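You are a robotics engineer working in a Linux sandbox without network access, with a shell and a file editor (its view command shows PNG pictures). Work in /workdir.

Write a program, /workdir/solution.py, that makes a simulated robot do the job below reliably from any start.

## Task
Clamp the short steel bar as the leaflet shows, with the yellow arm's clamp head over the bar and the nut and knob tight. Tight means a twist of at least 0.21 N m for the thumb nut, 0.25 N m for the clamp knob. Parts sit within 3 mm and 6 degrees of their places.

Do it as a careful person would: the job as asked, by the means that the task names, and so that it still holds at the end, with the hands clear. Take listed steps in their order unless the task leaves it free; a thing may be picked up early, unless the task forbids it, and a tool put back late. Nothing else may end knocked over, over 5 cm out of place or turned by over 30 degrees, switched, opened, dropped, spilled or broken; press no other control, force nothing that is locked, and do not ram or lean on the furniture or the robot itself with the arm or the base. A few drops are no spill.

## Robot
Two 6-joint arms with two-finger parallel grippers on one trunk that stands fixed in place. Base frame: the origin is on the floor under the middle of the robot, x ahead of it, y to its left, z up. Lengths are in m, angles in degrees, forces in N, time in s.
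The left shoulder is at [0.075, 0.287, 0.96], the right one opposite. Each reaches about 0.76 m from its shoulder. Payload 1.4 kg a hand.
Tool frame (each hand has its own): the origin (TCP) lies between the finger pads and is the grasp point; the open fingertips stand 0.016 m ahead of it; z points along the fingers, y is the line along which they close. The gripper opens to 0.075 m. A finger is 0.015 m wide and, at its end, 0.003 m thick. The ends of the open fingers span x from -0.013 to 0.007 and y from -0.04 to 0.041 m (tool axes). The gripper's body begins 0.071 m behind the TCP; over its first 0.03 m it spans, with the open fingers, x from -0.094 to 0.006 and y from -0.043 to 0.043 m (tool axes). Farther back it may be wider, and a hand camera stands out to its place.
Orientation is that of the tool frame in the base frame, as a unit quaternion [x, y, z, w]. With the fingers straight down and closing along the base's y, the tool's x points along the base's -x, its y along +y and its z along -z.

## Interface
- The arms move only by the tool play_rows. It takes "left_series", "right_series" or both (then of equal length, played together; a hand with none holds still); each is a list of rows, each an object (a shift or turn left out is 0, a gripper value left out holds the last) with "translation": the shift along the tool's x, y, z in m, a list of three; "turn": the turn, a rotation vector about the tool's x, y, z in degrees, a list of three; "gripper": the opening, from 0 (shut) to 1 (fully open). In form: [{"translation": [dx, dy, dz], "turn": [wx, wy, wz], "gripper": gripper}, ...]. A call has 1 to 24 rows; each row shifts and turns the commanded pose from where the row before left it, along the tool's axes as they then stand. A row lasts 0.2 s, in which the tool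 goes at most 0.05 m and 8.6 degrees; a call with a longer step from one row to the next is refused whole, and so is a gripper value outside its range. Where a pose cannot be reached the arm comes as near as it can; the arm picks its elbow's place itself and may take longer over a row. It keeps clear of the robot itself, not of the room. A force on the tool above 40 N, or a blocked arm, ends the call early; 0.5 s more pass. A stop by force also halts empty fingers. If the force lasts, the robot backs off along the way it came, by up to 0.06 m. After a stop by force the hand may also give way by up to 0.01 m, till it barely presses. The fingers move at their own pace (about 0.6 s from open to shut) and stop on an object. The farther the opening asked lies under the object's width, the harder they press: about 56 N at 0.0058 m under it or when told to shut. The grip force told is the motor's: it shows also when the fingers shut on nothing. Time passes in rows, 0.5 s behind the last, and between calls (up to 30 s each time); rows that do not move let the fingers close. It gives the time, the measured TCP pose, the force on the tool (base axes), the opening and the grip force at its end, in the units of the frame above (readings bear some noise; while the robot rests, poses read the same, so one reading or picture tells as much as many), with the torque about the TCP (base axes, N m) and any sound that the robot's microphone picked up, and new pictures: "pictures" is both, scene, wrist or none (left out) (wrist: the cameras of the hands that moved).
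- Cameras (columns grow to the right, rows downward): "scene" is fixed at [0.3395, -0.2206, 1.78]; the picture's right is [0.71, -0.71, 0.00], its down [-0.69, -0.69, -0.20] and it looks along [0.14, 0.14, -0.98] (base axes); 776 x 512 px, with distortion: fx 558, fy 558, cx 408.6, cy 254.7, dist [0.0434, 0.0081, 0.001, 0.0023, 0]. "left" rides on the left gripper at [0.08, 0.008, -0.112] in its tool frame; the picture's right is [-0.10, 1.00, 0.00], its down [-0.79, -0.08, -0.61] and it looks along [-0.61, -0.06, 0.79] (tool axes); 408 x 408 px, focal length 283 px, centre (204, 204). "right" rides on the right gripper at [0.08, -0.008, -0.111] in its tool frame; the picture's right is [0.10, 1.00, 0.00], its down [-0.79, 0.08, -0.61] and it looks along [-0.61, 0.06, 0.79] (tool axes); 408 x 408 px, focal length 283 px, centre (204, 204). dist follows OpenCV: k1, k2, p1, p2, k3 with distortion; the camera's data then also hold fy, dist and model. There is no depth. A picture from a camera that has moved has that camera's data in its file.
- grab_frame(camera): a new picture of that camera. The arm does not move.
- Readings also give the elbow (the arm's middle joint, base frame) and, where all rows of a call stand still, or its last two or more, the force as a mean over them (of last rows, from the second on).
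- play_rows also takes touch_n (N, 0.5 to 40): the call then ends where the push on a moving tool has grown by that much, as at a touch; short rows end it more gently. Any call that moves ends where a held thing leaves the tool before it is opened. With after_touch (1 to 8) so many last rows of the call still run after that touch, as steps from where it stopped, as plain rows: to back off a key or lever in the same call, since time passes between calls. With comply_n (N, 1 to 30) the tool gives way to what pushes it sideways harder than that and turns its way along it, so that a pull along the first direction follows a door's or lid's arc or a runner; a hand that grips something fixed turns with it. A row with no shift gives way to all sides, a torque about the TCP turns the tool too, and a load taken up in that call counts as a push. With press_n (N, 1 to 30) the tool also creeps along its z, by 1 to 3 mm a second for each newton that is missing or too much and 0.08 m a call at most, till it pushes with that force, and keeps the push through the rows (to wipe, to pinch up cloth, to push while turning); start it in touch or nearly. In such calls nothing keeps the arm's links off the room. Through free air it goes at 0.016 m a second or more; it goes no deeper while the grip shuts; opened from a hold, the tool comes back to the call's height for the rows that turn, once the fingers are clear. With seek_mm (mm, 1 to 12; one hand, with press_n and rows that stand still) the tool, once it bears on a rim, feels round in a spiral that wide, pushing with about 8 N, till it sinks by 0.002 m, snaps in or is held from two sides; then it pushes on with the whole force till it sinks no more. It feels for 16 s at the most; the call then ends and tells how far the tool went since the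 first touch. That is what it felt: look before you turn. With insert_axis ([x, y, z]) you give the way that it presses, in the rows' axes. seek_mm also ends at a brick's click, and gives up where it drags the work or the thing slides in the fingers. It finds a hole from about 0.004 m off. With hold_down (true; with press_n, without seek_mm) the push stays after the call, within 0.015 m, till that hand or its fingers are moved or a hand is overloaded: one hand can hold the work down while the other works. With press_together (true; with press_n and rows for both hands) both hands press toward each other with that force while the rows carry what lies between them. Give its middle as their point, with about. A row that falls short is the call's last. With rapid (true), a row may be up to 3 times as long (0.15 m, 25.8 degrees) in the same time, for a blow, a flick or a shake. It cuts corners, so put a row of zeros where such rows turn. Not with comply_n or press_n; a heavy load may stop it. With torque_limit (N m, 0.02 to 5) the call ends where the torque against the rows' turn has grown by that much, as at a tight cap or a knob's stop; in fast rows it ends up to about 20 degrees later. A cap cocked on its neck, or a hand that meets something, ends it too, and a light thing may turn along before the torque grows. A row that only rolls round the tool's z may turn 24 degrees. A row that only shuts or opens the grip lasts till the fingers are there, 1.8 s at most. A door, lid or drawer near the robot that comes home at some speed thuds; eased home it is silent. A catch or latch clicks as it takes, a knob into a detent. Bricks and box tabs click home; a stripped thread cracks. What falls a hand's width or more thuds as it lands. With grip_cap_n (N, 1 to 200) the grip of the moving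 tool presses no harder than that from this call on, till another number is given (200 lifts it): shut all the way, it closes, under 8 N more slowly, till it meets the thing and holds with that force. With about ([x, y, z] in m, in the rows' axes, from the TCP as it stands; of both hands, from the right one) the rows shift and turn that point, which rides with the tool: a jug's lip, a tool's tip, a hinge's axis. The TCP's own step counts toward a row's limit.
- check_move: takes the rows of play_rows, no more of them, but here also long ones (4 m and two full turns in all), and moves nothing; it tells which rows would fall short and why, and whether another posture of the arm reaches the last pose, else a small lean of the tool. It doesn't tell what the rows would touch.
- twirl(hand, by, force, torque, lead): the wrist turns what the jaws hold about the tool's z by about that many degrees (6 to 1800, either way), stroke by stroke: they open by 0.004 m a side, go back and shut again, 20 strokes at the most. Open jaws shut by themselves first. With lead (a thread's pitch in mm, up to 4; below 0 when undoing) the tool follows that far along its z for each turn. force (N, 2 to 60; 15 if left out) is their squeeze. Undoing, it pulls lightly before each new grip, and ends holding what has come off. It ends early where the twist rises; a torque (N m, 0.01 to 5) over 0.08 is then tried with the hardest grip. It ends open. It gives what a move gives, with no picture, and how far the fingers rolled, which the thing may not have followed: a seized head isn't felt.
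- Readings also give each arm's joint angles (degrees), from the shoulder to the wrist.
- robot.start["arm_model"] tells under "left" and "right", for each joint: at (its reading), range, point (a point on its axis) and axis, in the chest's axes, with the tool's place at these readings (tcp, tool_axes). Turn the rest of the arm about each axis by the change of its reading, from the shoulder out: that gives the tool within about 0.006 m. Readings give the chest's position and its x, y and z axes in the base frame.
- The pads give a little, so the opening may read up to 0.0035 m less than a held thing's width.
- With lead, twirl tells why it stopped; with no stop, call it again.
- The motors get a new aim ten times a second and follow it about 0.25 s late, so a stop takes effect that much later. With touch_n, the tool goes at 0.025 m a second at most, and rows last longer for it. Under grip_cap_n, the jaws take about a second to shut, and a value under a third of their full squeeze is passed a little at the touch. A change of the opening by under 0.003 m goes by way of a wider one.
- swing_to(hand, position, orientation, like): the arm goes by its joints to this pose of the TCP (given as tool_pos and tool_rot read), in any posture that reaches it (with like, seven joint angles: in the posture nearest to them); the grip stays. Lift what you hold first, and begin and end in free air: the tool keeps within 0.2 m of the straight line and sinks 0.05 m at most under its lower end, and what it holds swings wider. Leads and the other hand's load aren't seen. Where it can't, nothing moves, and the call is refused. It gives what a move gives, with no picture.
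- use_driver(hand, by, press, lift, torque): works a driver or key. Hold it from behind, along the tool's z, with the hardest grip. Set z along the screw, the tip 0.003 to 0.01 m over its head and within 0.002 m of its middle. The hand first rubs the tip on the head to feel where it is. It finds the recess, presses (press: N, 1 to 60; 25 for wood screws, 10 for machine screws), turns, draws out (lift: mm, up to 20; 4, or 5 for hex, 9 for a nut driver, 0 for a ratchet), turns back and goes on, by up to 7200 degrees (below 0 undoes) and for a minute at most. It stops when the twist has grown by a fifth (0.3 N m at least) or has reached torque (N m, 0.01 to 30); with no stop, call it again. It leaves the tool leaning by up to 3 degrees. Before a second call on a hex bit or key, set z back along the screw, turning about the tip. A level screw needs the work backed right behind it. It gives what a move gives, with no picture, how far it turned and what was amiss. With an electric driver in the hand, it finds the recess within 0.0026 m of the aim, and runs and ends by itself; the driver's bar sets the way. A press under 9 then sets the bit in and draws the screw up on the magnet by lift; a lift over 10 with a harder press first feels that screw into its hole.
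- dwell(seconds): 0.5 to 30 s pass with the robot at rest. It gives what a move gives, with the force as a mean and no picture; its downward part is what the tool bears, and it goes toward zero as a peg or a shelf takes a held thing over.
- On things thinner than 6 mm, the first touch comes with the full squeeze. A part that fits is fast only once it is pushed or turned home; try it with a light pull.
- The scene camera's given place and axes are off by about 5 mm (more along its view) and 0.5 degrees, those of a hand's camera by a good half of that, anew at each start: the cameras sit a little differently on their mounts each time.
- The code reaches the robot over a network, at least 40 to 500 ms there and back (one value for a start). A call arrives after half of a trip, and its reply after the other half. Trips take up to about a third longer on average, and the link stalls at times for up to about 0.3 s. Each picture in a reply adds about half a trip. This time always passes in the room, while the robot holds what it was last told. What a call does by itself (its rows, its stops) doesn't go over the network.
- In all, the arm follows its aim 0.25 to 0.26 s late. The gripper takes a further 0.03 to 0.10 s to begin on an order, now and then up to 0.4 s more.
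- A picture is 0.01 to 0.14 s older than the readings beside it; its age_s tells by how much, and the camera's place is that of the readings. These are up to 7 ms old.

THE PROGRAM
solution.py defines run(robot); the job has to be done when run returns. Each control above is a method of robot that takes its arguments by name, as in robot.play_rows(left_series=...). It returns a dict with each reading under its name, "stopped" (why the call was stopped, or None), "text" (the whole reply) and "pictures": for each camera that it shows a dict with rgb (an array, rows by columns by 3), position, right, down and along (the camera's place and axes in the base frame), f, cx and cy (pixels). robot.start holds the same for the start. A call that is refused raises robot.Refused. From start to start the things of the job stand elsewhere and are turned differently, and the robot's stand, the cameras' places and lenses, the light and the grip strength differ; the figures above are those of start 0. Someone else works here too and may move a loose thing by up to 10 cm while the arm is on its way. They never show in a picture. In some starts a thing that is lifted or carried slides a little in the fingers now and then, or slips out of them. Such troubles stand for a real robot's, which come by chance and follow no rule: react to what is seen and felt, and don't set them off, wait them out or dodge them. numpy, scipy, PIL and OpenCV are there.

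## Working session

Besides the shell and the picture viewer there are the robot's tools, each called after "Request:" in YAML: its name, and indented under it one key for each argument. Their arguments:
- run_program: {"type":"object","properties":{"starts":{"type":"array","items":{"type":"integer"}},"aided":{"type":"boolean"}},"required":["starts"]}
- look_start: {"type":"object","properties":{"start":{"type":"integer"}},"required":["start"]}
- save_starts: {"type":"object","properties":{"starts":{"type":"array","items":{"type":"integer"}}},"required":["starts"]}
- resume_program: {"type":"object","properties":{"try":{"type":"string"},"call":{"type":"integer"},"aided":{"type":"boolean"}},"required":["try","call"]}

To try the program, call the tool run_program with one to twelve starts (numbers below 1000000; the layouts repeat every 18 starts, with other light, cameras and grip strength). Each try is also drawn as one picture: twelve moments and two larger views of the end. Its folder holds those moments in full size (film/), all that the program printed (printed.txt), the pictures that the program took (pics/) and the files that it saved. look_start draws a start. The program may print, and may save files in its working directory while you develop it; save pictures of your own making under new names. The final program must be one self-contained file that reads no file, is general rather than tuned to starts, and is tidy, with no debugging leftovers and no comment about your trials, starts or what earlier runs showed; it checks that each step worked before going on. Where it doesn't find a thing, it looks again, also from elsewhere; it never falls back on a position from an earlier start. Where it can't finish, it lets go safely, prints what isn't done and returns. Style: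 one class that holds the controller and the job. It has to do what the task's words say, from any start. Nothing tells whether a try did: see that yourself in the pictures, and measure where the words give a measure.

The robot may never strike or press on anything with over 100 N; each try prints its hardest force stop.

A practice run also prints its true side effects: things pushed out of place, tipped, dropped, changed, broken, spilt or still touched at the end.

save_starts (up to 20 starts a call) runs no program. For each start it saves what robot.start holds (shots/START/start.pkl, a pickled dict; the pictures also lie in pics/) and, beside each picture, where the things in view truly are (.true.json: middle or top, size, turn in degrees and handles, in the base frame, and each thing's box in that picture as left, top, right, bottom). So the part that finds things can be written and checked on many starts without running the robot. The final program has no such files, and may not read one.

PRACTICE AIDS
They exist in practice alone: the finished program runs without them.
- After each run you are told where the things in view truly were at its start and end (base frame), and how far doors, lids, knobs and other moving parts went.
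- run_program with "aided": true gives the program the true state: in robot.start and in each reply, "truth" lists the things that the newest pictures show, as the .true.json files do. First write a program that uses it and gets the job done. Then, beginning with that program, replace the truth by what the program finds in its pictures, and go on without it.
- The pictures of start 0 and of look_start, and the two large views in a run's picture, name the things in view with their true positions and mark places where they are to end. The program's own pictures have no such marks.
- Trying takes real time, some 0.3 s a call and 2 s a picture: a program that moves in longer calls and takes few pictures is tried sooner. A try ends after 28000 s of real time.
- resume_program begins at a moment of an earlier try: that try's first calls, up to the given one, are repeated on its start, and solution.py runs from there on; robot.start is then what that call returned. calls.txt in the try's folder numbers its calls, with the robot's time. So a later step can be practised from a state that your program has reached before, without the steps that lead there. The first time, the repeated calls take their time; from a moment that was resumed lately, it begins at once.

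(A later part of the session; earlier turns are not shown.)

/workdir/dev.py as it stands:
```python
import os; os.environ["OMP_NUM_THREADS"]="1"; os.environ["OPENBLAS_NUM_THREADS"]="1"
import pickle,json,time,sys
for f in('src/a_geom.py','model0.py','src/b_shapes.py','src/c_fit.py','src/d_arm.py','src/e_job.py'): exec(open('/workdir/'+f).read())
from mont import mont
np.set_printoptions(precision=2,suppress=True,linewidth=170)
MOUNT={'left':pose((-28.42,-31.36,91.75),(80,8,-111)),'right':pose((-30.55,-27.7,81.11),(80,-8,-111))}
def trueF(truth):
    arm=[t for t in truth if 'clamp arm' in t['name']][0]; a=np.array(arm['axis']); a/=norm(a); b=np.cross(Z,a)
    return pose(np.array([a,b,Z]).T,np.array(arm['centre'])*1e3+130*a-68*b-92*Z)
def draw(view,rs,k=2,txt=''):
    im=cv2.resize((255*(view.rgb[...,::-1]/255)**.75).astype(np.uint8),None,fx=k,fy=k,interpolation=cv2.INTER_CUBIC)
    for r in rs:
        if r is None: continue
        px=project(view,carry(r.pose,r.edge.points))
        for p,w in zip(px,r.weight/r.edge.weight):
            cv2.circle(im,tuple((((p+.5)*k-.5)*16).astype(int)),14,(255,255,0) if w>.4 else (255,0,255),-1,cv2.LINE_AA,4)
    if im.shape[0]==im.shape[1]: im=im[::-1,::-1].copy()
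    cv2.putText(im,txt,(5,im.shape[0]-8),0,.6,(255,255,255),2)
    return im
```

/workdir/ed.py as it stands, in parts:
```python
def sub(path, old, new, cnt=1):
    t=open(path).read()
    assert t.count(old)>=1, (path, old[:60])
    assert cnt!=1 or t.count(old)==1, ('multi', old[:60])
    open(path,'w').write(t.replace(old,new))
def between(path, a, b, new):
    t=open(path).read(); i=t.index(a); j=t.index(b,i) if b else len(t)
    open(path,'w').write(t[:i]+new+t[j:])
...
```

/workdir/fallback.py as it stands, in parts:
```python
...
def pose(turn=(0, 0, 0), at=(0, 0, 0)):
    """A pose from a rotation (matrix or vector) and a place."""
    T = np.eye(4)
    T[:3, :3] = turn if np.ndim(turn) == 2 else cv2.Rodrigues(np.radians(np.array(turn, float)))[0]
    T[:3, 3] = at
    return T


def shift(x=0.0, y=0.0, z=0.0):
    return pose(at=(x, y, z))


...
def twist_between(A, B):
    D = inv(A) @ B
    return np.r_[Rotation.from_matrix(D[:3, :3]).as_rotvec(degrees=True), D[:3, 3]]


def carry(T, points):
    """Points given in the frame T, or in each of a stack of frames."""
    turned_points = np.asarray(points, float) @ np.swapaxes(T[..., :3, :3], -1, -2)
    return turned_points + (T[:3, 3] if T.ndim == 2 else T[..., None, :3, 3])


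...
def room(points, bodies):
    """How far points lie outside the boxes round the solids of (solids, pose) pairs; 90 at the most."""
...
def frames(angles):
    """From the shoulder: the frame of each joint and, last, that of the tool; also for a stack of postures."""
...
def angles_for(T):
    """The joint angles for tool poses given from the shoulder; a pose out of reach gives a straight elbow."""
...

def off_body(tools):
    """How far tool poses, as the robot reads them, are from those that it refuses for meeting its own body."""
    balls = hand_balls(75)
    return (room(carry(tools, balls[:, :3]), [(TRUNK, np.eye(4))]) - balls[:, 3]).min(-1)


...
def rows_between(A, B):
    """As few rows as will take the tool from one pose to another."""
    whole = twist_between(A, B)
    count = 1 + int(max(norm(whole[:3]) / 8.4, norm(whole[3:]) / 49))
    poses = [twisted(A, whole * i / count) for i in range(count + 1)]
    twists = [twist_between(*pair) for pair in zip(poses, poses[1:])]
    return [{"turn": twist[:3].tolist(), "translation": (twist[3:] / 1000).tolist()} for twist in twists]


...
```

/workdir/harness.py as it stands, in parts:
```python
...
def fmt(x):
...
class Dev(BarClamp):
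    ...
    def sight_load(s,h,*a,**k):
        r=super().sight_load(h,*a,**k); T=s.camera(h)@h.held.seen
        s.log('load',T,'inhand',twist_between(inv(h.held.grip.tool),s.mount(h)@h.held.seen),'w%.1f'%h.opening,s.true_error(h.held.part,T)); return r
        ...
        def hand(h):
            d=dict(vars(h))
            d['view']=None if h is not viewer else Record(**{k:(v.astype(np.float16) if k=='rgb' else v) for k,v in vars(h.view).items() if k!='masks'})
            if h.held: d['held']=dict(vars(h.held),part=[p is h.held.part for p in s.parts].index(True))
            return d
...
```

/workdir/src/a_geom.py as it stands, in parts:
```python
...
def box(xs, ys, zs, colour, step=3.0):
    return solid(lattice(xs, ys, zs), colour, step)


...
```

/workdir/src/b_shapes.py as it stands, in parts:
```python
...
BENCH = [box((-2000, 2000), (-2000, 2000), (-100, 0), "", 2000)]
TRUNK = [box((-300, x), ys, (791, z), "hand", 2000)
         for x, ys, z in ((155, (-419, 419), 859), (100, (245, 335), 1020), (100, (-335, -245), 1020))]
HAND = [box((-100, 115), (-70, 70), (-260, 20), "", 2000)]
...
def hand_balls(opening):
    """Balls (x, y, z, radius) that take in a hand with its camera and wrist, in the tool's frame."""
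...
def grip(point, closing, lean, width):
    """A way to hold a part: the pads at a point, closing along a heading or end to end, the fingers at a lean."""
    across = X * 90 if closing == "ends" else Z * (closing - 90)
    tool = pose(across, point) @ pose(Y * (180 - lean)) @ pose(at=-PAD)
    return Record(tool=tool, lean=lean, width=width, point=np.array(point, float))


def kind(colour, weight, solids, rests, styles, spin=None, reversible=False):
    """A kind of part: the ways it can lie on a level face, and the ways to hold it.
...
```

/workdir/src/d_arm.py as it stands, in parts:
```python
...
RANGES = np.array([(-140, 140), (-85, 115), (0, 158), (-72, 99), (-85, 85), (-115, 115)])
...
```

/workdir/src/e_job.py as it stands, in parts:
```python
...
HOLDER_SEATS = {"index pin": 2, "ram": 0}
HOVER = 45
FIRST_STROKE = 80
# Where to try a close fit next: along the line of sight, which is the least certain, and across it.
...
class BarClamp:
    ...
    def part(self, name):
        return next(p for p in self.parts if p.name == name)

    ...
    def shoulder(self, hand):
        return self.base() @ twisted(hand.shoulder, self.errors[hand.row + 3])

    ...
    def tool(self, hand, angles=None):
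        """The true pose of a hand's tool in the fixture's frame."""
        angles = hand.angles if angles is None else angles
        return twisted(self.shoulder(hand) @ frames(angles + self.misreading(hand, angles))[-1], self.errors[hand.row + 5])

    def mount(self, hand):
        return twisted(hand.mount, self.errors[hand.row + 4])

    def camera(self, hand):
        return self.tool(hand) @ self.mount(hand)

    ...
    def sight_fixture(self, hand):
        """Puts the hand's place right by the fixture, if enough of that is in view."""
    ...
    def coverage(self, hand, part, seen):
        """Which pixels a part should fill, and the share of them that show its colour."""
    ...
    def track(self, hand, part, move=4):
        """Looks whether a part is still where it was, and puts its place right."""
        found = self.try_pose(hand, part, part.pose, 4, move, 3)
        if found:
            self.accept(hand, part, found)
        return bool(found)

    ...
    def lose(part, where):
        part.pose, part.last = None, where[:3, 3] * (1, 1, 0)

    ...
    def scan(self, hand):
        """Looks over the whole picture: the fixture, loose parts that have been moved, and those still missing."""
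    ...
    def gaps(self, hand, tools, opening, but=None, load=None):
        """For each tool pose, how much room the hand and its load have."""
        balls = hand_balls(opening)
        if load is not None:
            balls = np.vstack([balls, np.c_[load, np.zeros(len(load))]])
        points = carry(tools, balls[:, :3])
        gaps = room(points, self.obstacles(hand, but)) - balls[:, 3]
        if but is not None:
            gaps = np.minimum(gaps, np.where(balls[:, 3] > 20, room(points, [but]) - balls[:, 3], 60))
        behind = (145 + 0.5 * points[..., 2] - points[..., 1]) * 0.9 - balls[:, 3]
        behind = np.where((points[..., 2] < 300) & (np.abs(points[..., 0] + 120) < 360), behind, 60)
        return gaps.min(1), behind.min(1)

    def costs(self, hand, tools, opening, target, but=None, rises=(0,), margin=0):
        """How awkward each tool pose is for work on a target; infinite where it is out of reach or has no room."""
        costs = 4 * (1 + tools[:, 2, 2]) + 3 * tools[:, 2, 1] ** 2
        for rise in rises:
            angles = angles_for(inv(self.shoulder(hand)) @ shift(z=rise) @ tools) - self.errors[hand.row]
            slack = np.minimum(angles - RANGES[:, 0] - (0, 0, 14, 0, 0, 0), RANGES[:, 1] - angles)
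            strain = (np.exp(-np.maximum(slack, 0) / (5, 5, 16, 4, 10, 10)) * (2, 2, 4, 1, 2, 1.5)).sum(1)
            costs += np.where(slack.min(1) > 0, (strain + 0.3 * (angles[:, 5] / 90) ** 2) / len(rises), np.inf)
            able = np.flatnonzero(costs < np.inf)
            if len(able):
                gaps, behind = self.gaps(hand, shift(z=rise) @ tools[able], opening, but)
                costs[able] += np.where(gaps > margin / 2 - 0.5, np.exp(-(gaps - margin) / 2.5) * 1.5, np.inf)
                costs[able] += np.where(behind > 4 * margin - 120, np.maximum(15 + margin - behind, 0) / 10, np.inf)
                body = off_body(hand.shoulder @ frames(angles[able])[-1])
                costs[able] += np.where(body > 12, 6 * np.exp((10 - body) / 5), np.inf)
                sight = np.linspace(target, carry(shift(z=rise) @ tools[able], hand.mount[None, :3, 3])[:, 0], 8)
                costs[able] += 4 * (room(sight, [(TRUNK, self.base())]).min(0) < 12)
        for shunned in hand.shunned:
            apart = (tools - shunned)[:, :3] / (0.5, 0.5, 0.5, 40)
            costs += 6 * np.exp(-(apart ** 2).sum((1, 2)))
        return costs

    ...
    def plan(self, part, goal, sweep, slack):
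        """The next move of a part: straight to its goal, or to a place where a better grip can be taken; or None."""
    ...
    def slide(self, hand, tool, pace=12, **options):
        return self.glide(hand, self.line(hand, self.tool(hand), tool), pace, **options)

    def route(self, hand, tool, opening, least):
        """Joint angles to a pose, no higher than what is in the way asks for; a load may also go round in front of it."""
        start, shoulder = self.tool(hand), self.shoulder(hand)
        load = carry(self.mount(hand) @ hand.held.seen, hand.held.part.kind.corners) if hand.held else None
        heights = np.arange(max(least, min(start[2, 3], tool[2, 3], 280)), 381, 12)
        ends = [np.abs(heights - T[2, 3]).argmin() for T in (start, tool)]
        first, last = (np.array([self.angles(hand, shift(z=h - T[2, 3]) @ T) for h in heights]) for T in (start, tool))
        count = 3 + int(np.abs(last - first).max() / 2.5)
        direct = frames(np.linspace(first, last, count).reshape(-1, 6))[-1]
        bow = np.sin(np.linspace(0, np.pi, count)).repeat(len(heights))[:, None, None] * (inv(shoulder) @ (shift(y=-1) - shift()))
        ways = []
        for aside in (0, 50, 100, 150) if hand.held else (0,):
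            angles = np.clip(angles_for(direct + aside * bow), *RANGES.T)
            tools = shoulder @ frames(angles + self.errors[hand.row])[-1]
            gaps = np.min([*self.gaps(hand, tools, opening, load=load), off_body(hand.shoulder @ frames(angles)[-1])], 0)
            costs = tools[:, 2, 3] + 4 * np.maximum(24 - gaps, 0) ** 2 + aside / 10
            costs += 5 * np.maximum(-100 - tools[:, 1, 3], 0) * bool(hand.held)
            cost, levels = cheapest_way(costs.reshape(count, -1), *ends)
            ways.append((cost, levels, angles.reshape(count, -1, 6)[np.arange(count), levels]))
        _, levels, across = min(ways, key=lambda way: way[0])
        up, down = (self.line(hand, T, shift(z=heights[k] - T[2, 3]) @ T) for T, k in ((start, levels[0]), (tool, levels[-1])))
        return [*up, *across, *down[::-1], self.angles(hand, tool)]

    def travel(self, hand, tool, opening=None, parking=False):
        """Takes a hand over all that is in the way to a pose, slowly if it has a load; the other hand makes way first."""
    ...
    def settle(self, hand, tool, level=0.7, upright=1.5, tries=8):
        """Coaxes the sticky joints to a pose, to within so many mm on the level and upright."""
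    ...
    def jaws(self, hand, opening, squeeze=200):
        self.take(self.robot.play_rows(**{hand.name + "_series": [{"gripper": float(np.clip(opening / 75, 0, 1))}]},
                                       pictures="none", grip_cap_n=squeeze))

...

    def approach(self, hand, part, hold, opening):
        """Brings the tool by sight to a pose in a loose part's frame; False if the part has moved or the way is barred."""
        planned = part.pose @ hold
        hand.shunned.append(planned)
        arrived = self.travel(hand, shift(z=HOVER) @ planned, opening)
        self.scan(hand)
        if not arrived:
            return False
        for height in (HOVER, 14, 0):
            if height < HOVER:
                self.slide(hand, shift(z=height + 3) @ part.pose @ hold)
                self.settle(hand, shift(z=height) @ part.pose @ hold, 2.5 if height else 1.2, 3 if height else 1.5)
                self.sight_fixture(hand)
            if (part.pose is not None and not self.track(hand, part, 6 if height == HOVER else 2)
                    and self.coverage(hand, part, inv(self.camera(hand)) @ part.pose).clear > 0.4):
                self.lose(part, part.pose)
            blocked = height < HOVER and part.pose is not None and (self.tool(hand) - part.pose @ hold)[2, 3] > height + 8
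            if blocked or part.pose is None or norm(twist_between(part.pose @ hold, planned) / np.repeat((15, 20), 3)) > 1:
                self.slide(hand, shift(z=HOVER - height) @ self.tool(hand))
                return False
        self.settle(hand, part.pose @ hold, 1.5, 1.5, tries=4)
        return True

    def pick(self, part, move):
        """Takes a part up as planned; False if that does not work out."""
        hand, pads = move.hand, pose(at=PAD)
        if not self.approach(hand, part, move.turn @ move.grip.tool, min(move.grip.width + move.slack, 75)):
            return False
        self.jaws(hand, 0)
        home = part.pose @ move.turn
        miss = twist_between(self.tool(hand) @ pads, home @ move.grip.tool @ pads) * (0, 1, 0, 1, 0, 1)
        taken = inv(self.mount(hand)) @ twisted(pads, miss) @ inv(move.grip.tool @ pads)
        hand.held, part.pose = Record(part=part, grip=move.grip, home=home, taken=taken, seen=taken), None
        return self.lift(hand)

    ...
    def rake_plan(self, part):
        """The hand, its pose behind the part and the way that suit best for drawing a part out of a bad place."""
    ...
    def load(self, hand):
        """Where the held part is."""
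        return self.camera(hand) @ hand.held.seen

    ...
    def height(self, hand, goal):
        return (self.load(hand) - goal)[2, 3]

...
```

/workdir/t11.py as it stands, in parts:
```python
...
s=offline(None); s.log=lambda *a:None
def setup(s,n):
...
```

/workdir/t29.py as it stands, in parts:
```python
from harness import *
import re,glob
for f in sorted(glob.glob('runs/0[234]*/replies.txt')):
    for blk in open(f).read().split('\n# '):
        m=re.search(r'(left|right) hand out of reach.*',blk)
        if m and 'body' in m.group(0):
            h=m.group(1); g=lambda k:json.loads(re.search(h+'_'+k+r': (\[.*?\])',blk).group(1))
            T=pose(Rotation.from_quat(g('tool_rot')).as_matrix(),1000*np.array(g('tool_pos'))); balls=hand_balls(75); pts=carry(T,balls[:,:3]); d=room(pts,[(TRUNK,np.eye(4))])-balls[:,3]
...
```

```bash
cd /workdir && cat t11.py; echo; cat ed.py; for f in t12 t14 t15 t16 t17 t18 t19 t20 t21 t22 t24 t25 t26 t27 t28; do echo "== $f: $(head -c 260 $f.py | tr '\n' ' ')"; done
```

```text
from harness import *
import glob
s=offline(None); s.log=lambda *a:None
def setup(s,n):
    th=json.load(open(f'shots/{n}/pics/000_scene.true.json')); th=th['things'] if isinstance(th,dict) else th
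    for c in('left','right'):
        o=json.load(open(f'shots/{n}/pics/000_{c}.true.json')); o=o['things'] if isinstance(o,dict) else o
        th+=[t for t in o if t['centre'] not in [u['centre'] for u in th]]
    if not any('clamp arm' in t['name'] for t in th): th.append(dict(name='clamp arm',centre=[.543,-.19,.832],axis=[0,-1.,0]))
    F=trueF(th); s.fixture=F; s.frame=FIXTURE+carriage_solids(PARKED)
    for p in s.parts: p.pose=None
    for t in th:
        for p in s.parts:
            if p.pose is None and NAMES.get(p.name,p.name)==t['name']:
                c=carry(inv(F),np.array(t['centre'])*1e3); p.pose=pose(Z*(t['yaw']-heading(F[:3,0])),(c[0],c[1],{'steel bar':7.7,'index pin':2}.get(p.name,0))); break
    s.part('holder').pose=shift(185,0,0)
    return F
if __name__=='__main__':
  for n in range(18):
    F=setup(s,n); o=f'{n:2d} '
    for p in s.parts[:-1]:
        if p.name in('steel bar',): p.pose=None; continue
        if p.pose is None: o+=f'| {p.name[:5]} ?'; continue
        d=[norm((F@p.pose)[:2,3]-h.shoulder[:2,3]) for h in s.hands]
        c=[s.grasps(h,p,p.pose,22) for h in s.hands] if 0 else None
        w,p.pose=p.pose,None
        c=[s.grasps(h,p,w,16)[0] for h in s.hands]; p.pose=None
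        i=int(c[1].min()<c[0].min())
        o+=f'|{p.name.split()[-1][:4]} {"LR"[i]}{min(d):.0f} {p.kind.grips[c[i].argmin()].lean} {c[i].min():.0f}'
    print(o)

def sub(path, old, new, cnt=1):
    t=open(path).read()
    assert t.count(old)>=1, (path, old[:60])
    assert cnt!=1 or t.count(old)==1, ('multi', old[:60])
    open(path,'w').write(t.replace(old,new))
def between(path, a, b, new):
    t=open(path).read(); i=t.index(a); j=t.index(b,i) if b else len(t)
    open(path,'w').write(t[:i]+new+t[j:])
A,B,C,D,Ej=['/workdir/src/'+x for x in('a_geom.py','b_shapes.py','c_fit.py','d_arm.py','e_job.py')]
== t12: from harness import * ims=[] for i,(pic,T,w) in enumerate(pickle.load(open('runs/026_start0/hand.pkl','rb'))):     v=view_of(pic); k=3     a,z=np.meshgrid(np.arange(-130,150,1/k),np.arange(40,-260,-1/k))     P=np.stack([a,0*a,z],-1) if i==0 else np.stack([0*a,
== t14: from t11 import * for n,name in((1,'clamp knob'),(4,'clamp knob'),(13,'clamp knob'),(15,'clamp knob'),(17,'clamp knob'),(2,'thumb nut'),(7,'thumb nut')):     F=setup(s,n); p=s.part(name); w=p.pose     for q in s.parts[:-1]:         if name=='clamp knob' or q i
== t15: from harness import * import glob s=offline(None); s.log=lambda *a:None def pin(r,z0,cb,rs,top=50,ct=2):     return [turned([(r-cb,z0),(r,z0+cb+.01),(r,top-ct),(r-ct,top)],"cherry"), turned([(rs-1,0),(rs,1.5),(rs,31)],"steel",facets=16)] V={'now':pin(10.8,30,0
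== t16: from t11 import * for n in range(18):     F=setup(s,n); o=f'{n:2d} F({F[0,3]:.0f},{F[1,3]:.0f},y{heading(F[:3,0]):.0f}) Rsh{carry(inv(F),s.hands[1].shoulder[:3,3]).round()[:2]} '     for p in s.parts[:-1]:         if p.pose is not None and p.name!='index pin' 
== t17: from t11 import * import sys for n in range(18):     F=setup(s,n); o=f'{n:2d} '     nut,knob=s.part('thumb nut'),s.part('clamp knob')     for p in s.parts[:3]+[s.part('steel bar')]: p.pose=None     for p,top in((nut,shift(0,STUD,45.4)),(knob,shift(0,0,113.6)))
== t18: from zoom import * s=offline(None); rows=[] for name,r,fs in (('thumb nut',32,['033_start3/ck/v0101r','033_start3/ck/v0103r','033_start3/ck/v0115r','033_start3/ck/v0117r']),('clamp knob',48,['033_start4/ck/v0521r','033_start4/ck/v0520r','033_start4/ck/v0503r',
== t19: from t11 import * import sys # regrasp chains from every rest for n in map(int,sys.argv[1:]):   for name,goal,sw in(('vee block',shift(0,38,12),0),('end stop',shift(0,-94,12),0),('thumb nut',shift(0,STUD,45.4),80),('index pin',shift(0,115,86.2),0),('ram',shift
== t20: from t11 import * import cProfile,pstats F=setup(s,7) for name,goal in(('vee block',shift(0,38,12)),('thumb nut',shift(0,STUD,45.4))):     p=s.part(name); p.astray=True; p.pose=next(restings(p.kind,[p.kind.rests[-1]],p.pose[:3,3],70))     cProfile.run('m=s.pla
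== t21: from harness import * import glob s=offline(None); s.log=lambda *a:None def test(f,name):     s.restore(f); h=[h for h in s.hands if h.view is not None][0]; p=s.part(name)     if p.pose is None or p.seated or abs(p.pose[2,2])<.9: return     c=carry(p.pose,p.ki
== t22: from t11 import * import sys rng=np.random.default_rng(0) for n in (1,13,4):   for late in (1,0):     F=setup(s,n); p=s.part('clamp knob')     for q in s.parts[:6]: q.pose=None     if late:         s.frame=FIXTURE+carriage_solids(0); s.part('index pin').pose=s
== t24: from t11 import * def show(tag):     p=s.part('clamp knob'); t=time.time()     try: r=s.rake_plan(p)     except Trouble as e: print(tag,e); return     own=(p.kind.solids,p.pose)     print(tag,fmt(r),'head %.0f'%heading(r.tool[:3,2]),'x',r.tool[:3,0].round(2),'
== t25: from t11 import * for n,late in ((1,0),(1,1),(13,1),(4,1)):     F=setup(s,n); p=s.part('clamp knob')     if late:         for q in s.parts[:6]: q.pose=None         s.frame=FIXTURE+carriage_solids(0); s.part('index pin').pose=shift(0,115,86.2); s.part('ram').po
== t26: from harness import * for c,truth in (('038_start11/ck/v0083l',(-360.5,-57.9,21)),('038_start11/ck/v0085l',(-360.5,-57.9,21)),('038_start11/ck/v0087l',(-360.5,-57.9,21)),('038_start11/ck/v0091r',(-360.5,-57.9,21)),('038_start12/ck/v0081l',(-393,-56.5,69)),('03
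== t27: from harness import * import glob,collections s=offline(None); s.log=lambda *a:None out=collections.defaultdict(list); rng=np.random.default_rng(0) runs={} for d in sorted(glob.glob('runs/03[3-8]_*')):     n=len(glob.glob(d+'/ck/v*.pkl')); k=d.split('start')[1
== t28: import pickle,numpy as np,cv2 o=pickle.load(open('hues.pkl','rb')) C={'':(0,120,0),'plate':(128,128,128),'red':(0,0,200),'yellow':(0,220,220),'dark':(0,0,0),'steel':(200,150,150),'wood':(40,80,130),'blue':(255,0,0),'orange':(0,140,255),'brass':(200,0,200),'che
```

```bash
cd /workdir && cp -r src src_bak2 && python3 - <<'E'
from ed import *
sub(B,'''TRUNK = [box((-300, x), ys, (791, z), "hand", 2000)
         for x, ys, z in ((155, (-419, 419), 859), (100, (245, 335), 1020), (100, (-335, -245), 1020))]''',
'''TRUNK = [box((-300, x), ys, (800, z), "hand", 2000)
         for x, ys, z in ((170, (-437, 437), 860), (110, (235, 345), 1030), (110, (-345, -235), 1030))]''')
E
cat > t42.py <<'E'
from dev import *
d=pickle.load(open('runs/030_start13/guard2.pkl','rb'))
g=[np.array(x) for x in pickle.load(open('guard.pkl','rb'))]
T=np.array([x[0] for x in d]); ok=np.array(['every' in x[2] for x in d])
v=off_body(T); print(len(v),ok.sum())
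print('refused',np.sort(v[~ok])[-25:].round(0)); print('ok',np.sort(v[ok])[:25].round(0))
print('border',np.percentile(off_body(g[0]),[0,5,25,50,75,90,95,98,100]),'free',np.percentile(off_body(g[1]),[0,1,2,5]),len(g[0]),len(g[1]))
B=hand_balls(75)
for nm,TT in(('refused',T[~ok]),('border',g[0])):
  v=off_body(TT)
  for i in np.argsort(-v)[:14]:
    P=carry(TT[i],B[:,:3]); dd=room(P,[(TRUNK,np.eye(4))])-B[:,3]; k=dd.argmin(); print(nm,round(float(v[i])),TT[i][:3,3].round(),'z',TT[i][:3,2].round(2),B[k].round(),P[k].round())
E
python3 t42.py; python3 t29.py | awk '{for(i=1;i<=NF;i++) if($i=="gap") printf "%s ",$(i+1)}'
```

```text
900 405
refused [-12. -12. -12. -11. -11. -11. -11. -11. -11. -11. -10. -10. -10. -10.  -8.  -7.  -7.  -7.  -6.  -5.  -5.  -4.  -4.  -3.   1.]
ok [-19. -19. -19. -19. -18. -18. -18. -18. -18. -17. -17. -17. -17. -17. -17. -17. -17. -17. -16. -16. -16. -16. -16. -16. -16.]
border [-27.25 -10.45  -5.48  -2.69  -1.07   0.52   0.89   1.74  12.38] free [-16.78  -7.83  -2.25   4.84] 409 1405
refused 1 [217. 224. 784.] z [ 0.27  0.02 -0.96] [  87.    7. -120.   15.] [101. 208. 876.]
refused -3 [234. 336. 753.] z [ 0.01 -0.08 -1.  ] [  87.    7. -120.   15.] [146. 343. 872.]
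refused -4 [235.  37. 788.] z [ 0.29  0.17 -0.94] [  87.   -7. -120.   15.] [129. -25. 871.]
refused -4 [220. 196. 780.] z [ 0.24  0.14 -0.96] [  87.   -7. -120.   15.] [121. 133. 871.]
refused -5 [230. 187. 785.] z [ 0.12 -0.31 -0.94] [  87.    7. -120.   15.] [164. 289. 870.]
refused -5 [224.  82. 768.] z [ 0.18 -0.22 -0.96] [  87.    7. -120.   15.] [117.  94. 870.]
refused -6 [199.  41. 779.] z [ 0.28 -0.09 -0.96] [  2.  48. -57.  14.] [178.  93. 828.]
refused -7 [203. 206. 762.] z [ 0.07 -0.05 -1.  ] [  87.    7. -120.   15.] [109. 227. 875.]
refused -7 [233. 243. 784.] z [ 0.29 -0.17 -0.94] [  87.    7. -120.   15.] [125. 302. 868.]
refused -7 [222. 260. 759.] z [ 0.12 -0.07 -0.99] [  87.    7. -120.   15.] [121. 269. 868.]
refused -8 [200. 246. 763.] z [ 0.08 -0.02 -1.  ] [  2.  48. -57.  14.] [176. 291. 818.]
refused -10 [171.  94. 774.] z [-0.64 -0.2  -0.74] [  4.  43. -25.   9.] [165. 135. 801.]
refused -10 [234. 105. 798.] z [ 0.46  0.08 -0.88] [  87.    7. -120.   15.] [112.  52. 865.]
refused -10 [236. 106. 754.] z [ 0.16 -0.16 -0.97] [  87.    7. -120.   15.] [140.  85. 865.]
border 12 [ 161. -445.  885.] z [ 0.05 -0.33 -0.94] [  87.   -7. -120.   15.] [ 137. -325.  969.]
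border 11 [250. 218. 891.] z [ 0.34 -0.19 -0.92] [  87.   -7. -120.   15.] [136. 273. 968.]
border 5 [194. 448. 831.] z [ 0.48  0.17 -0.86] [  3. -45. -40.  13.] [187. 398. 864.]
border 3 [236. 307. 899.] z [ 0.19 -0.   -0.98] [  87.   -7. -120.   15.] [ 128.  301. 1001.]
border 2 [ 149. -170.  880.] z [-0.19  0.14 -0.97] [ -4. -39.  15.   2.] [ 127. -202.  864.]
border 2 [ 149. -141.  879.] z [ 0.51 -0.02 -0.86] [  4. -39.  15.   2.] [ 152. -181.  864.]
border 2 [224. 437. 750.] z [-0.08 -0.02 -1.  ] [  87.   -7. -120.   15.] [152. 411. 877.]
border 2 [222. 252. 761.] z [ 0.04  0.02 -1.  ] [  87.   -7. -120.   15.] [141. 207. 877.]
border 2 [ 179. -418.  879.] z [ 0.06  0.03 -1.  ] [ 4. 39. 15.  2.] [ 161. -383.  864.]
border 2 [ 140. -418.  879.] z [ 0.14  0.06 -0.99] [ 4. 39. 15.  2.] [ 123. -382.  864.]
border 1 [ 170. -134.  879.] z [ 0.31 -0.06 -0.95] [  4. -39.  15.   2.] [ 164. -172.  863.]
border 1 [ 140. -123.  879.] z [-0.15 -0.06 -0.99] [ -4. -39.  15.   2.] [ 156. -159.  863.]
border 1 [147. 146. 879.] z [-0.15 -0.09 -0.98] [ -4. -39.  15.   2.] [169. 113. 863.]
border 1 [158. -53. 879.] z [-0.25  0.05 -0.97] [ -4. -39.  15.   2.] [150. -91. 863.]
-1 -1 2 -0 -2 -3 2 1 3 -2 -4 -1 -1 -2 -3 2 2 2 2 2 1 1 1 1 0 -3 -3 -4 -5 
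```

```bash
cd /workdir && cat > cfg.py <<'E'
def job(s):
    h=s.hands[0]; R=s.robot.r
    def ok(T):
        now=h.shoulder@frames(h.aim)[-1]; mid=shift(x=80)@T
        rows=[]
        for A,B in((now,mid),(mid,T)):
            t=twist_between(A,B); rows.append({'turn':t[:3].tolist(),'translation':(t[3:]/1000).tolist()})
        r=R.check_move(left_series=rows); return 'every' in r['text'],r['text']
    for op in (75,40,0):
        s.jaws(h,op); s.jaws(h,op)
        for yaw,lean,roll,z in((0,0,80,850),(0,-20,60,830),(0,-30,0,830),(0,-30,0,790),(0,-45,0,770),(0,-45,50,770)):
            lo,hi=120,270
            P=lambda x:pose(Z*yaw,(x,150,z))@pose(Y*(180-lean))@pose(Z*roll)
            if not ok(P(hi))[0]: print(op,yaw,lean,roll,z,'no',ok(P(hi))[1][:150]); continue
            for _ in range(7):
                m=(lo+hi)/2
                if ok(P(m))[0]: hi=m
                else: lo=m
            g=[]
            for o in (75,op):
                B=hand_balls(o); d=room(carry(P(hi),B[:,:3]),[(TRUNK,np.eye(4))])-B[:,3]; g+=[round(float(d.min())),B[d.argmin()].round()]
            print(op,lean,roll,z,'x',round(hi),*g,ok(P(lo))[1].split('(')[-1][:60].replace('\n',' '))
E
```

```text
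(no output)
```

Request:
run_program:
  starts: [427]
  aided: true

```text
start 427: the program ran to its end; ended at 13 s after 126 calls; force stops 0; side effects: none; picture: runs/046_start427/film.png
truly, at the start (base frame, m): vee block middle [0.232, 0.055, 0.755], turned 54.0 degrees; vee block middle [0.181, 0.133, 0.755], turned 24.0 degrees; end stop middle [0.325, 0.241, 0.753], turned -134.0 degrees; short steel bar middle [0.326, 0.148, 0.76], turned -45.0 degrees; index pin middle [0.601, -0.141, 0.767], turned -45.0 degrees; small ram middle [0.644, -0.184, 0.776], turned -45.0 degrees; thumb nut middle [0.658, -0.284, 0.748], turned -44.0 degrees; clamp knob middle [0.662, -0.03, 0.754], turned -47.0 degrees; small clamp arm middle [0.447, 0.108, 0.832], slid to 0.0 (shut 0.0, open 0.164)
truly, at the end (base frame, m): vee block middle [0.232, 0.055, 0.755], turned 54.0 degrees; vee block middle [0.181, 0.133, 0.755], turned 24.0 degrees; end stop middle [0.325, 0.241, 0.753], turned -134.0 degrees; short steel bar middle [0.326, 0.148, 0.76], turned -45.0 degrees; index pin middle [0.601, -0.141, 0.767], turned -45.0 degrees; small ram middle [0.644, -0.184, 0.776], turned -45.0 degrees; thumb nut middle [0.658, -0.284, 0.748], turned -44.0 degrees; clamp knob middle [0.662, -0.03, 0.754], turned -47.0 degrees; small clamp arm middle [0.447, 0.108, 0.832], slid to 0.0 (shut 0.0, open 0.164)
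truly, parts that move: small clamp arm slides from 0 (shut) to 164 (open) mm: 0 at the start, 0 to 0 on the way, 0 at the end
 4.] row 2: the arm would meet the robot's body; short by 0.004 m
75 -20 60 830 x 203 -8 [  4. -39.  15.   2.] -8 [  4. -39.  15.   2.] row 2: the arm would meet the robot's body; short by 0.004 m
75 -30 0 830 x 175 -8 [  4. -39.  15.   2.] -8 [  4. -39.  15.   2.] row 2: the arm would meet the robot's body; short by 0.004 m
75 -30 0 790 x 165 -8 [  4. -41. -12.   6.] -8 [  4. -41. -12.   6.] row 2: the arm would meet the robot's body; short by 0.004 m
75 0 -45 0 770 no left hand would fall short: row 1 (row 1: joint 4 at its end (1 is at the shoulder); short by 0.036 m and 7.0 degrees; another posture of the arm reac
75 0 -45 50 770 no left hand would fall short: row 1 (row 1: joint 4 at its end (1 is at the shoulder); short by 0.036 m and 9.0 degrees; another posture of the arm reac
40 0 80 850 x 189 -22 [  4. -39.  15.   2.] -8 [  4. -22.   0.   4.] row 2: the arm would meet the robot's body; short by 0.004 m
40 -20 60 830 x 189 -22 [  4. -39.  15.   2.] -7 [  4. -22.  15.   2.] row 2: the arm would meet the robot's body; short by 0.004 m
40 -30 0 830 x 175 -8 [  4. -39.  15.   2.] -8 [  4. -22.  15.   2.] row 2: the arm would meet the robot's body; short by 0.004 m
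40 -30 0 790 x 165 -8 [  4. -41. -12.   6.] -8 [  4. -24. -12.   6.] row 2: the arm would meet the robot's body; short by 0.004 m
40 0 -45 0 770 no left hand would fall short: row 1 (row 1: joint 4 at its end (1 is at the shoulder); short by 0.036 m and 7.0 degrees; another posture of the arm reac
40 0 -45 50 770 no left hand would fall short: row 1 (row 1: joint 4 at its end (1 is at the shoulder); short by 0.036 m and 9.0 degrees; another posture of the arm reac
0 0 80 850 x 168 -27 [ -4. -39.  15.   2.] -9 [ 4. -2.  0.  4.] row 2: the arm would meet the robot's body; short by 0.004 m
0 -20 60 830 x 173 -30 [-10. -40.   8.   3.] -7 [ 4. -2. 15.  2.] row 2: the arm would meet the robot's body; short by 0.004 m
0 -30 0 830 x 175 -8 [  4. -39.  15.   2.] -8 [ 4. -2. 15.  2.] row 2: the arm would meet the robot's body; short by 0.004 m
0 -30 0 790 x 165 -8 [  4. -41. -12.   6.] -8 [  4.  -4. -12.   6.] row 2: the arm would meet the robot's body; short by 0.004 m
0 0 -45 0 770 no left hand would fall short: row 1 (row 1: joint 4 at its end (1 is at the shoulder); short by 0.036 m and 7.0 degrees; another posture of the arm reac
0 0 -45 50 770 no left hand would fall short: row 1 (row 1: joint 4 at its end (1 is at the shoulder); short by 0.036 m and 9.0 degrees; another posture of the arm reac
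```

```bash
cd /workdir && python3 - <<'E'
from ed import *
sub(B,'''TRUNK = [box((-300, x), ys, (800, z), "hand", 2000)
         for x, ys, z in ((170, (-437, 437), 860),''','''BEAM = 170  # how far the robot's own trunk juts out over the bench
TRUNK = [box((-300, x), ys, (800, z), "hand", 2000)
         for x, ys, z in ((BEAM, (-437, 437), 860),''')
sub(D,'''def off_body(tools):''','''def off_body(tools, opening):''')
sub(D,'''    balls = hand_balls(75)
''','''    balls = hand_balls(opening)
''')
between(Ej,'    def costs(self','        for shunned in hand.shunned','''    def outward(self, point):
        """The shift that takes what lies at a point of the bench out from under the robot's trunk."""
        base = self.base()
        return base[:3, 0] * np.clip(BEAM + 42 - carry(inv(base), point)[0], 0, 50)

    def above(self, point, rise=HOVER):
        """The shift from a point of the bench to where the way up is free, or straight up to some lower height."""
        return shift(*self.outward(point) * (rise == HOVER) + rise * Z)

    def costs(self, hand, tools, opening, target, but=None, rises=(0,), margin=0):
        """How awkward each tool pose is for work on a target; infinite where it is out of reach or has no room."""
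        costs = 4 * (1 + tools[:, 2, 2]) + 3 * tools[:, 2, 1] ** 2
        if HOVER in rises and self.outward(target).any():
            rises = {*rises, LOW}
        for rise in rises:
            raised = self.above(target, rise) @ tools
            angles = angles_for(inv(self.shoulder(hand)) @ raised) - self.errors[hand.row]
            slack = np.minimum(angles - RANGES[:, 0] - (0, 0, 14, 0, 0, 0), RANGES[:, 1] - angles)
            strain = (np.exp(-np.maximum(slack, 0) / (5, 5, 16, 4, 10, 10)) * (2, 2, 4, 1, 2, 1.5)).sum(1)
            costs += np.where(slack.min(1) > 0, (strain + 0.3 * (angles[:, 5] / 90) ** 2) / len(rises), np.inf)
            able = np.flatnonzero(costs < np.inf)
            if len(able):
                gaps, behind = self.gaps(hand, raised[able], opening, but)
                costs[able] += np.where(gaps > margin / 2 - 0.5, np.exp(-(gaps - margin) / 2.5) * 1.5, np.inf)
                costs[able] += np.where(behind > 4 * margin - 120, np.maximum(15 + margin - behind, 0) / 10, np.inf)
                body = off_body(hand.shoulder @ frames(angles[able])[-1], opening)
                costs[able] += np.where(body > 4, 6 * np.exp((3 - body) / 5), np.inf)
                sight = np.linspace(target, carry(raised[able], hand.mount[None, :3, 3])[:, 0], 12)
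                costs[able] += np.clip(3 - room(sight, [(TRUNK, self.base())]).min(0) / 5, 0, 6)
''')
sub(Ej,'HOVER = 45\n','HOVER, LOW = 45, 18  # heights of a hand over its work\n')
sub(Ej,'off_body(hand.shoulder @ frames(angles)[-1])], 0)','off_body(hand.shoulder @ frames(angles)[-1], opening)], 0)')
sub(Ej,'''        planned = part.pose @ hold
        hand.shunned.append(planned)
        arrived = self.travel(hand, shift(z=HOVER) @ planned, opening)
        self.scan(hand)
        if not arrived:
            return False
''','''        planned = part.pose @ hold
        hand.shunned.append(planned)
        if not self.travel(hand, self.above(carry(part.pose, part.kind.middle)) @ planned, opening):
            return self.withdraw(hand)
        self.scan(hand)
''')
sub(Ej,'''                self.slide(hand, shift(z=HOVER - height) @ self.tool(hand))
                return False
''','''                return self.withdraw(hand)
''')
E
grep -n "HOVER" src/e_job.py
```

```text
5:HOVER, LOW = 45, 18  # heights of a hand over its work
449:    def above(self, point, rise=HOVER):
451:        return shift(*self.outward(point) * (rise == HOVER) + rise * Z)
456:        if HOVER in rises and self.outward(target).any():
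478:    def grasps(self, hand, part, where, slack, rises=(0, HOVER)):
694:        for height in (HOVER, 14, 0):
695:            if height < HOVER:
699:            if (part.pose is not None and not self.track(hand, part, 6 if height == HOVER else 2)
702:            blocked = height < HOVER and part.pose is not None and (self.tool(hand) - part.pose @ hold)[2, 3] > height + 8
723:        self.slide(hand, shift(z=HOVER) @ start, picture=True)
725:        if (self.tool(hand) - start)[2, 3] > HOVER / 3:
747:                    costs[able] = np.maximum(costs[able], self.costs(hand, shift(*way) @ tools[able], 0, middle, own, (-5, 18, HOVER), 4))
765:            self.slide(hand, shift(z=HOVER) @ self.tool(hand))
900:        self.slide(hand, shift(z=HOVER) @ self.tool(hand), picture=True)
905:        self.travel(hand, shift(z=HOVER) @ tool, opening)
961:            coming = self.grasps(hand, part, part.pose, 20, (HOVER,))
1088:                costs += np.array([self.costs(hand, shift(x) @ tools, 45, HANDLE + x * X, rises=(0, HOVER))
```

```bash
cd /workdir && python3 - <<'E'
from ed import *
between(Ej,'    def approach(self','    def pick(self','''    def descend(self, hand, part, hold, planned):
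        """Lowers the tool by sight to a pose in a loose part's frame; False if the part has moved or the way is barred."""
        for height in (HOVER, 14, 0):
            if height < HOVER:
                self.slide(hand, shift(z=height + 3) @ part.pose @ hold)
                self.settle(hand, shift(z=height) @ part.pose @ hold, 2.5 if height else 1.2, 3 if height else 1.5)
                self.sight_fixture(hand)
            if (part.pose is not None and not self.track(hand, part, 6 if height == HOVER else 2)
                    and self.coverage(hand, part, inv(self.camera(hand)) @ part.pose).clear > 0.4):
                self.lose(part, part.pose)
            if part.pose is None or norm(twist_between(part.pose @ hold, planned) / np.repeat((15, 20), 3)) > 1:
                return False
            if height < HOVER and (self.tool(hand) - part.pose @ hold)[2, 3] > height + 8:
                return False
        self.settle(hand, part.pose @ hold, 1.5, 1.5, tries=4)
        return True

    def approach(self, hand, part, hold, opening):
        """Takes the tool to a pose in a loose part's frame, or backs away and gives False."""
        planned = part.pose @ hold
        hand.shunned.append(planned)
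        arrived = self.travel(hand, self.above(carry(part.pose, part.kind.middle)) @ planned, opening)
        self.scan(hand)
        if arrived and self.descend(hand, part, hold, planned):
            return True
        self.withdraw(hand)
        return False

    def withdraw(self, hand, picture=False):
        """Raises the hand from its work; a load that lies under the trunk is drawn out first."""
        start = self.tool(hand)
        point = carry(self.load(hand), hand.held.part.kind.middle) if hand.held else start[:3, 3]
        if hand.held and self.outward(point).any():
            for way in (0 * X, self.outward(point)):
                self.slide(hand, shift(*way + LOW * Z) @ start, 8)
        self.slide(hand, self.above(point) @ start, picture=picture)

''')
sub(Ej,'''        self.slide(hand, shift(z=HOVER) @ start, picture=True)
        self.sight_load(hand)''','''        self.withdraw(hand, picture=True)
        self.sight_load(hand)''')
sub(Ej,'''0, middle, own, (-5, 18, HOVER), 4))''','''0, middle + way, own, (-5, LOW, HOVER), 4))''')
sub(Ej,'''            self.slide(hand, shift(z=HOVER) @ self.tool(hand))
''','''            self.withdraw(hand)
''')
sub(Ej,'''        self.slide(hand, shift(z=HOVER) @ self.tool(hand), picture=True)
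''','''        self.withdraw(hand, picture=True)
''')
sub('harness.py',"QUIET={","QUIET={'outward','above','withdraw','descend',")
sub('t11.py',"s.part('holder').pose=shift(185,0,0)","s.part('holder').pose=shift(185,0,0); s.part('cradle').pose=shift(-244,10,0)")
E
grep -h "= cradle\|= holder" runs/045*/out.txt | head -6
cat > t43.py <<'E'
from t11 import *
rng=np.random.default_rng(int(sys.argv[1]))
for it in range(int(sys.argv[2])):
    n=rng.choice([13,15,17,16]); F=setup(s,n); name=rng.choice(['vee block','end stop']); p=s.part(name)
    for q in s.parts[:3]: q.pose=None
    x,y,yaw=rng.uniform(172,225),rng.uniform(30,330) if n!=16 else rng.uniform(-200,100),rng.uniform(0,180)
    p.pose=inv(F)@pose(Z*yaw,(x,y,740)); goal=shift(0,38,12) if name=='vee block' else shift(0,-94,12)
    for h in s.hands: h.parked=False
    t=time.time(); m=BarClamp.plan(s,p,goal,0,22) or BarClamp.plan(s,p,goal,0,15); o=f'{n} {name} {x:.0f} {y:.0f} y{yaw:.0f} '
    if m is None:
        try: r=s.rake_plan(p); print(o,'RAKE',fmt(r),F[:3,:3]@r.way)
        except Trouble: print(o,'NONE')
        continue
    T=p.pose@m.turn@m.grip.tool; mid=carry(p.pose,p.kind.middle); op=min(75,m.grip.width+m.slack)
    path=[T,shift(z=9)@T,shift(z=17)@T]+[pose(at=k*(s.above(mid)[:3,3]-17*Z)+17*Z)@T for k in(.33,.66,1)]+[shift(z=40)@s.above(mid)@T]
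    cams=[F@P@m.hand.mount for P in(path[0],path[-2])]
    print(o,fmt(m)[:36],m.direct,'body',off_body(F@np.array(path),op).round(0),'camx',[round(c[0,3]) for c in cams],'%.0fs'%(time.time()-t))
E
python3 t43.py 0 22 & python3 t43.py 1 22; wait
```

```text
    = holder <186.5 0.2 0.0 y0 t0> up0 sh0.78 cov0.87 ev37 
    = holder <186.5 0.4 -0.0 y-0 t0> up0 sh0.77 cov0.88 ev41 
    = holder <186.3 0.4 0.0 y0 t0> up0 sh0.73 cov0.86 ev31 
   = holder <186.7 0.5 0.0 y0 t0> up0 sh0.77 cov0.84 ev21 
    = holder <186.5 0.4 0.0 y-0 t0> up0 sh0.74 cov0.90 ev35 
   = holder <186.3 0.5 0.0 y0 t0> up0 sh0.77 cov0.87 ev25 
15 end stop 222 73 y171  move(right lean-15 w64 cost2.1 to<0. True body [29. 38. 40. 39. 38. 37. 37.] camx [174, 174] 0s
13 vee block 194 278 y74  move(left lean-35 w45 cost7.9 to<-13 False body [21. 18. 15. 17. 18. 22. 22.] camx [199, 216] 3s
17 end stop 173 256 y97  move(left lean-40 w28 cost7.2 to<-24 False body [27. 23. 20. 24. 32. 42. 42.] camx [203, 242] 3s
16 vee block 214 -109 y82  move(right lean-20 w45 cost4.7 to<-3 False body [34. 35. 34. 33. 30. 29. 29.] camx [177, 177] 2s
16 vee block 193 -139 y47  move(right lean-30 w25 cost5.0 to<0. True body [11. 11. 11. 16. 20. 26. 26.] camx [201, 220] 0s
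13 end stop 187 176 y177  move(left lean-20 w64 cost15.7 to<-1 False body [13. 11. 11. 18. 23. 30. 30.] camx [152, 178] 3s
17 end stop 210 192 y50  move(left lean-15 w28 cost4.7 to<-24 False body [25. 25. 25. 25. 26. 26. 29.] camx [192, 193] 2s
17 vee block 223 185 y21  move(left lean-10 w25 cost7.4 to<-13 False body [25. 34. 42. 42. 42. 42. 42.] camx [179, 179] 2s
15 end stop 213 214 y165  move(left lean-20 w64 cost5.0 to<-13 False body [30. 29. 29. 27. 25. 24. 24.] camx [181, 181] 3s
15 vee block 200 168 y11  move(left lean-20 w25 cost7.2 to<-16 False body [34. 35. 34. 37. 38. 41. 41.] camx [178, 190] 2s
15 end stop 217 208 y47  move(right lean-5 w28 cost4.7 to<0.0 True body [17. 22. 22. 22. 22. 22. 30.] camx [172, 172] 0s
15 end stop 199 183 y136  move(left lean-35 w28 cost6.1 to<-13 False body [21. 20. 20. 22. 23. 26. 26.] camx [207, 220] 3s
13 vee block 215 235 y142  move(left lean-10 w25 cost6.6 to<-13 False body [24. 27. 27. 27. 27. 27. 32.] camx [185, 185] 3s
16 vee block 215 -143 y15  move(right lean-15 w25 cost1.3 to<0. True body [30. 39. 42. 42. 42. 42. 42.] camx [184, 184] 0s
13 end stop 218 293 y85  move(left lean-15 w28 cost4.7 to<-13 False body [30. 39. 42. 42. 42. 42. 42.] camx [187, 187] 4s
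17 vee block 172 224 y130  NONE
15 end stop 187 95 y115  move(left lean-20 w28 cost10.8 to<-1 False body [16. 15. 15. 23. 29. 37. 36.] camx [167, 192] 2s
16 end stop 223 -155 y87  move(right lean-10 w28 cost0.9 to<0. True body [24. 33. 41. 42. 42. 42. 42.] camx [180, 180] 0s
15 end stop 194 207 y4  move(left lean-30 w64 cost5.6 to<-13 False body [26. 24. 21. 23. 25. 29. 29.] camx [184, 201] 3s
15 end stop 221 278 y159  move(left lean-15 w64 cost4.9 to<-24 False body [29. 29. 29. 29. 29. 28. 28.] camx [179, 179] 4s
13 end stop 185 261 y38  move(left lean-40 w28 cost13.3 to<-1 False body [ 6.  6.  5. 13. 19. 26. 26.] camx [210, 237] 4s
16 end stop 175 48 y30  RAKE rake(left cost58.6 way[-65.  -0.  -0.] <-434.7 -192.9 35.4 y-143 t65>) [ 0. 65.  0.]
16 end stop 186 -188 y3  move(right lean-35 w64 cost4.7 to<0. True body [22. 20. 16. 19. 23. 29. 29.] camx [188, 214] 0s
13 end stop 220 212 y131  move(left lean-15 w28 cost4.9 to<-13 False body [32. 34. 34. 34. 34. 34. 37.] camx [192, 192] 4s
17 end stop 222 275 y0  move(left lean-15 w64 cost4.7 to<-24 False body [29. 38. 42. 42. 42. 42. 42.] camx [175, 175] 4s
15 end stop 174 249 y32  NONE
13 end stop 201 120 y76  move(left lean-20 w28 cost4.8 to<-13 False body [33. 36. 35. 38. 39. 42. 42.] camx [184, 195] 3s
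15 vee block 179 231 y116  RAKE rake(left cost47.0 way[-41.8  49.8  -0. ] <-386.4 -49.5 41.3 y161 t56>) [ 5.67 64.75  0.  ]
15 end stop 192 329 y177  move(left lean-30 w64 cost8.4 to<-13 False body [25. 23. 20. 22. 25. 29. 29.] camx [183, 202] 4s
15 end stop 206 237 y70  move(left lean-15 w28 cost4.7 to<-13 False body [29. 35. 35. 37. 38. 39. 39.] camx [180, 185] 4s
16 vee block 210 -42 y56  move(right lean-20 w25 cost2.7 to<0. True body [16. 16. 16. 17. 17. 18. 23.] camx [205, 207] 0s
15 vee block 219 310 y64  move(left lean-15 w45 cost6.6 to<-13 False body [26. 26. 26. 26. 26. 26. 26.] camx [180, 180] 2s
17 end stop 189 208 y61  move(left lean-25 w28 cost5.5 to<-24 False body [18. 17. 17. 23. 28. 34. 34.] camx [187, 210] 3s
16 vee block 219 -132 y112  move(right lean-20 w25 cost3.6 to<0. True body [16. 16. 16. 16. 16. 16. 24.] camx [204, 204] 0s
13 vee block 216 266 y43  move(left lean-10 w25 cost6.9 to<-13 False body [25. 25. 25. 25. 25. 25. 31.] camx [178, 178] 4s
16 end stop 175 -99 y27  RAKE rake(right cost53.6 way[65. -0. -0.] <-353.9 -193.1 35.4 y-37 t65>) [ -0. -65.   0.]
16 vee block 214 -131 y9  move(right lean-15 w25 cost1.3 to<0. True body [30. 39. 42. 42. 42. 42. 42.] camx [182, 182] 0s
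17 vee block 183 57 y104  move(left lean-35 w45 cost14.6 to<-1 False body [11.  8.  5. 11. 16. 23. 23.] camx [183, 212] 3s
16 vee block 208 -140 y170  move(right lean-20 w25 cost1.7 to<0. True body [35. 42. 42. 42. 41. 42. 42.] camx [185, 189] 0s
13 vee block 178 219 y167  move(left lean-35 w25 cost9.2 to<-75 False body [22. 20. 17. 22. 29. 40. 40.] camx [195, 230] 3s
15 vee block 223 180 y77  move(left lean-15 w45 cost6.3 to<-13 False body [30. 38. 38. 38. 36. 36. 36.] camx [179, 179] 3s
16 end stop 225 85 y83  move(right lean-10 w28 cost1.0 to<0. True body [24. 33. 41. 42. 42. 42. 42.] camx [181, 181] 0s
16 end stop 198 -41 y141  move(right lean-30 w28 cost4.1 to<0. True body [12. 12. 12. 17. 20. 24. 24.] camx [208, 221] 0s
13 vee block 211 243 y168  move(left lean-15 w25 cost6.8 to<-16 False body [30. 39. 42. 42. 42. 41. 41.] camx [180, 181] 3s
```

```bash
cd /workdir && grep -h "= cradle" runs/045*/out.txt | cut -c1-70 | head -14; cat runs/04[1-5]*/replies.txt | grep -v -E "^(#|left_|right_|chest| clock|clock|$)" | sed 's/[0-9.-]\+/N/g' | cut -c1-110 | sort | uniq -c | sort -rn | head -24
```

```text
   8820 right joints allow a turn about the tool's z of: [N, N]
   2146 left joints allow a turn about the tool's z of: [N, N]
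    921 head pan, tilt: [N, N]
    643 stops so far: N, the hardest at N N
    118 hardest press of base, trunk or arm so far: N N
     22 the right forearm leant on something, up to N N
     18 stopped in row N (right hand): the torque grew by the amount asked; the commanded pose is now the measured one
     18 left hand out of reach, approached as far as the arm can: row N (row N: the arm would meet the robot's body; s
     12 stopped in row N (right hand): the held thing left the tool; the commanded pose is now the measured one
      9 stopped in row N (right hand): the force on the tool passed its limit at N N (the readings are from after the 
      2 stopped in row N (left hand): the torque grew by the amount asked; the commanded pose is now the measured one
      2 stopped in row N (left hand): the force on the tool passed its limit at N N (the readings are from after the s
      1 stopped in row N (left hand): the held thing left the tool; the commanded pose is now the measured one
      1 left hand out of reach, approached as far as the arm can: row N (row N: the arm would meet the other arm; shor
      1 heard: thud
```

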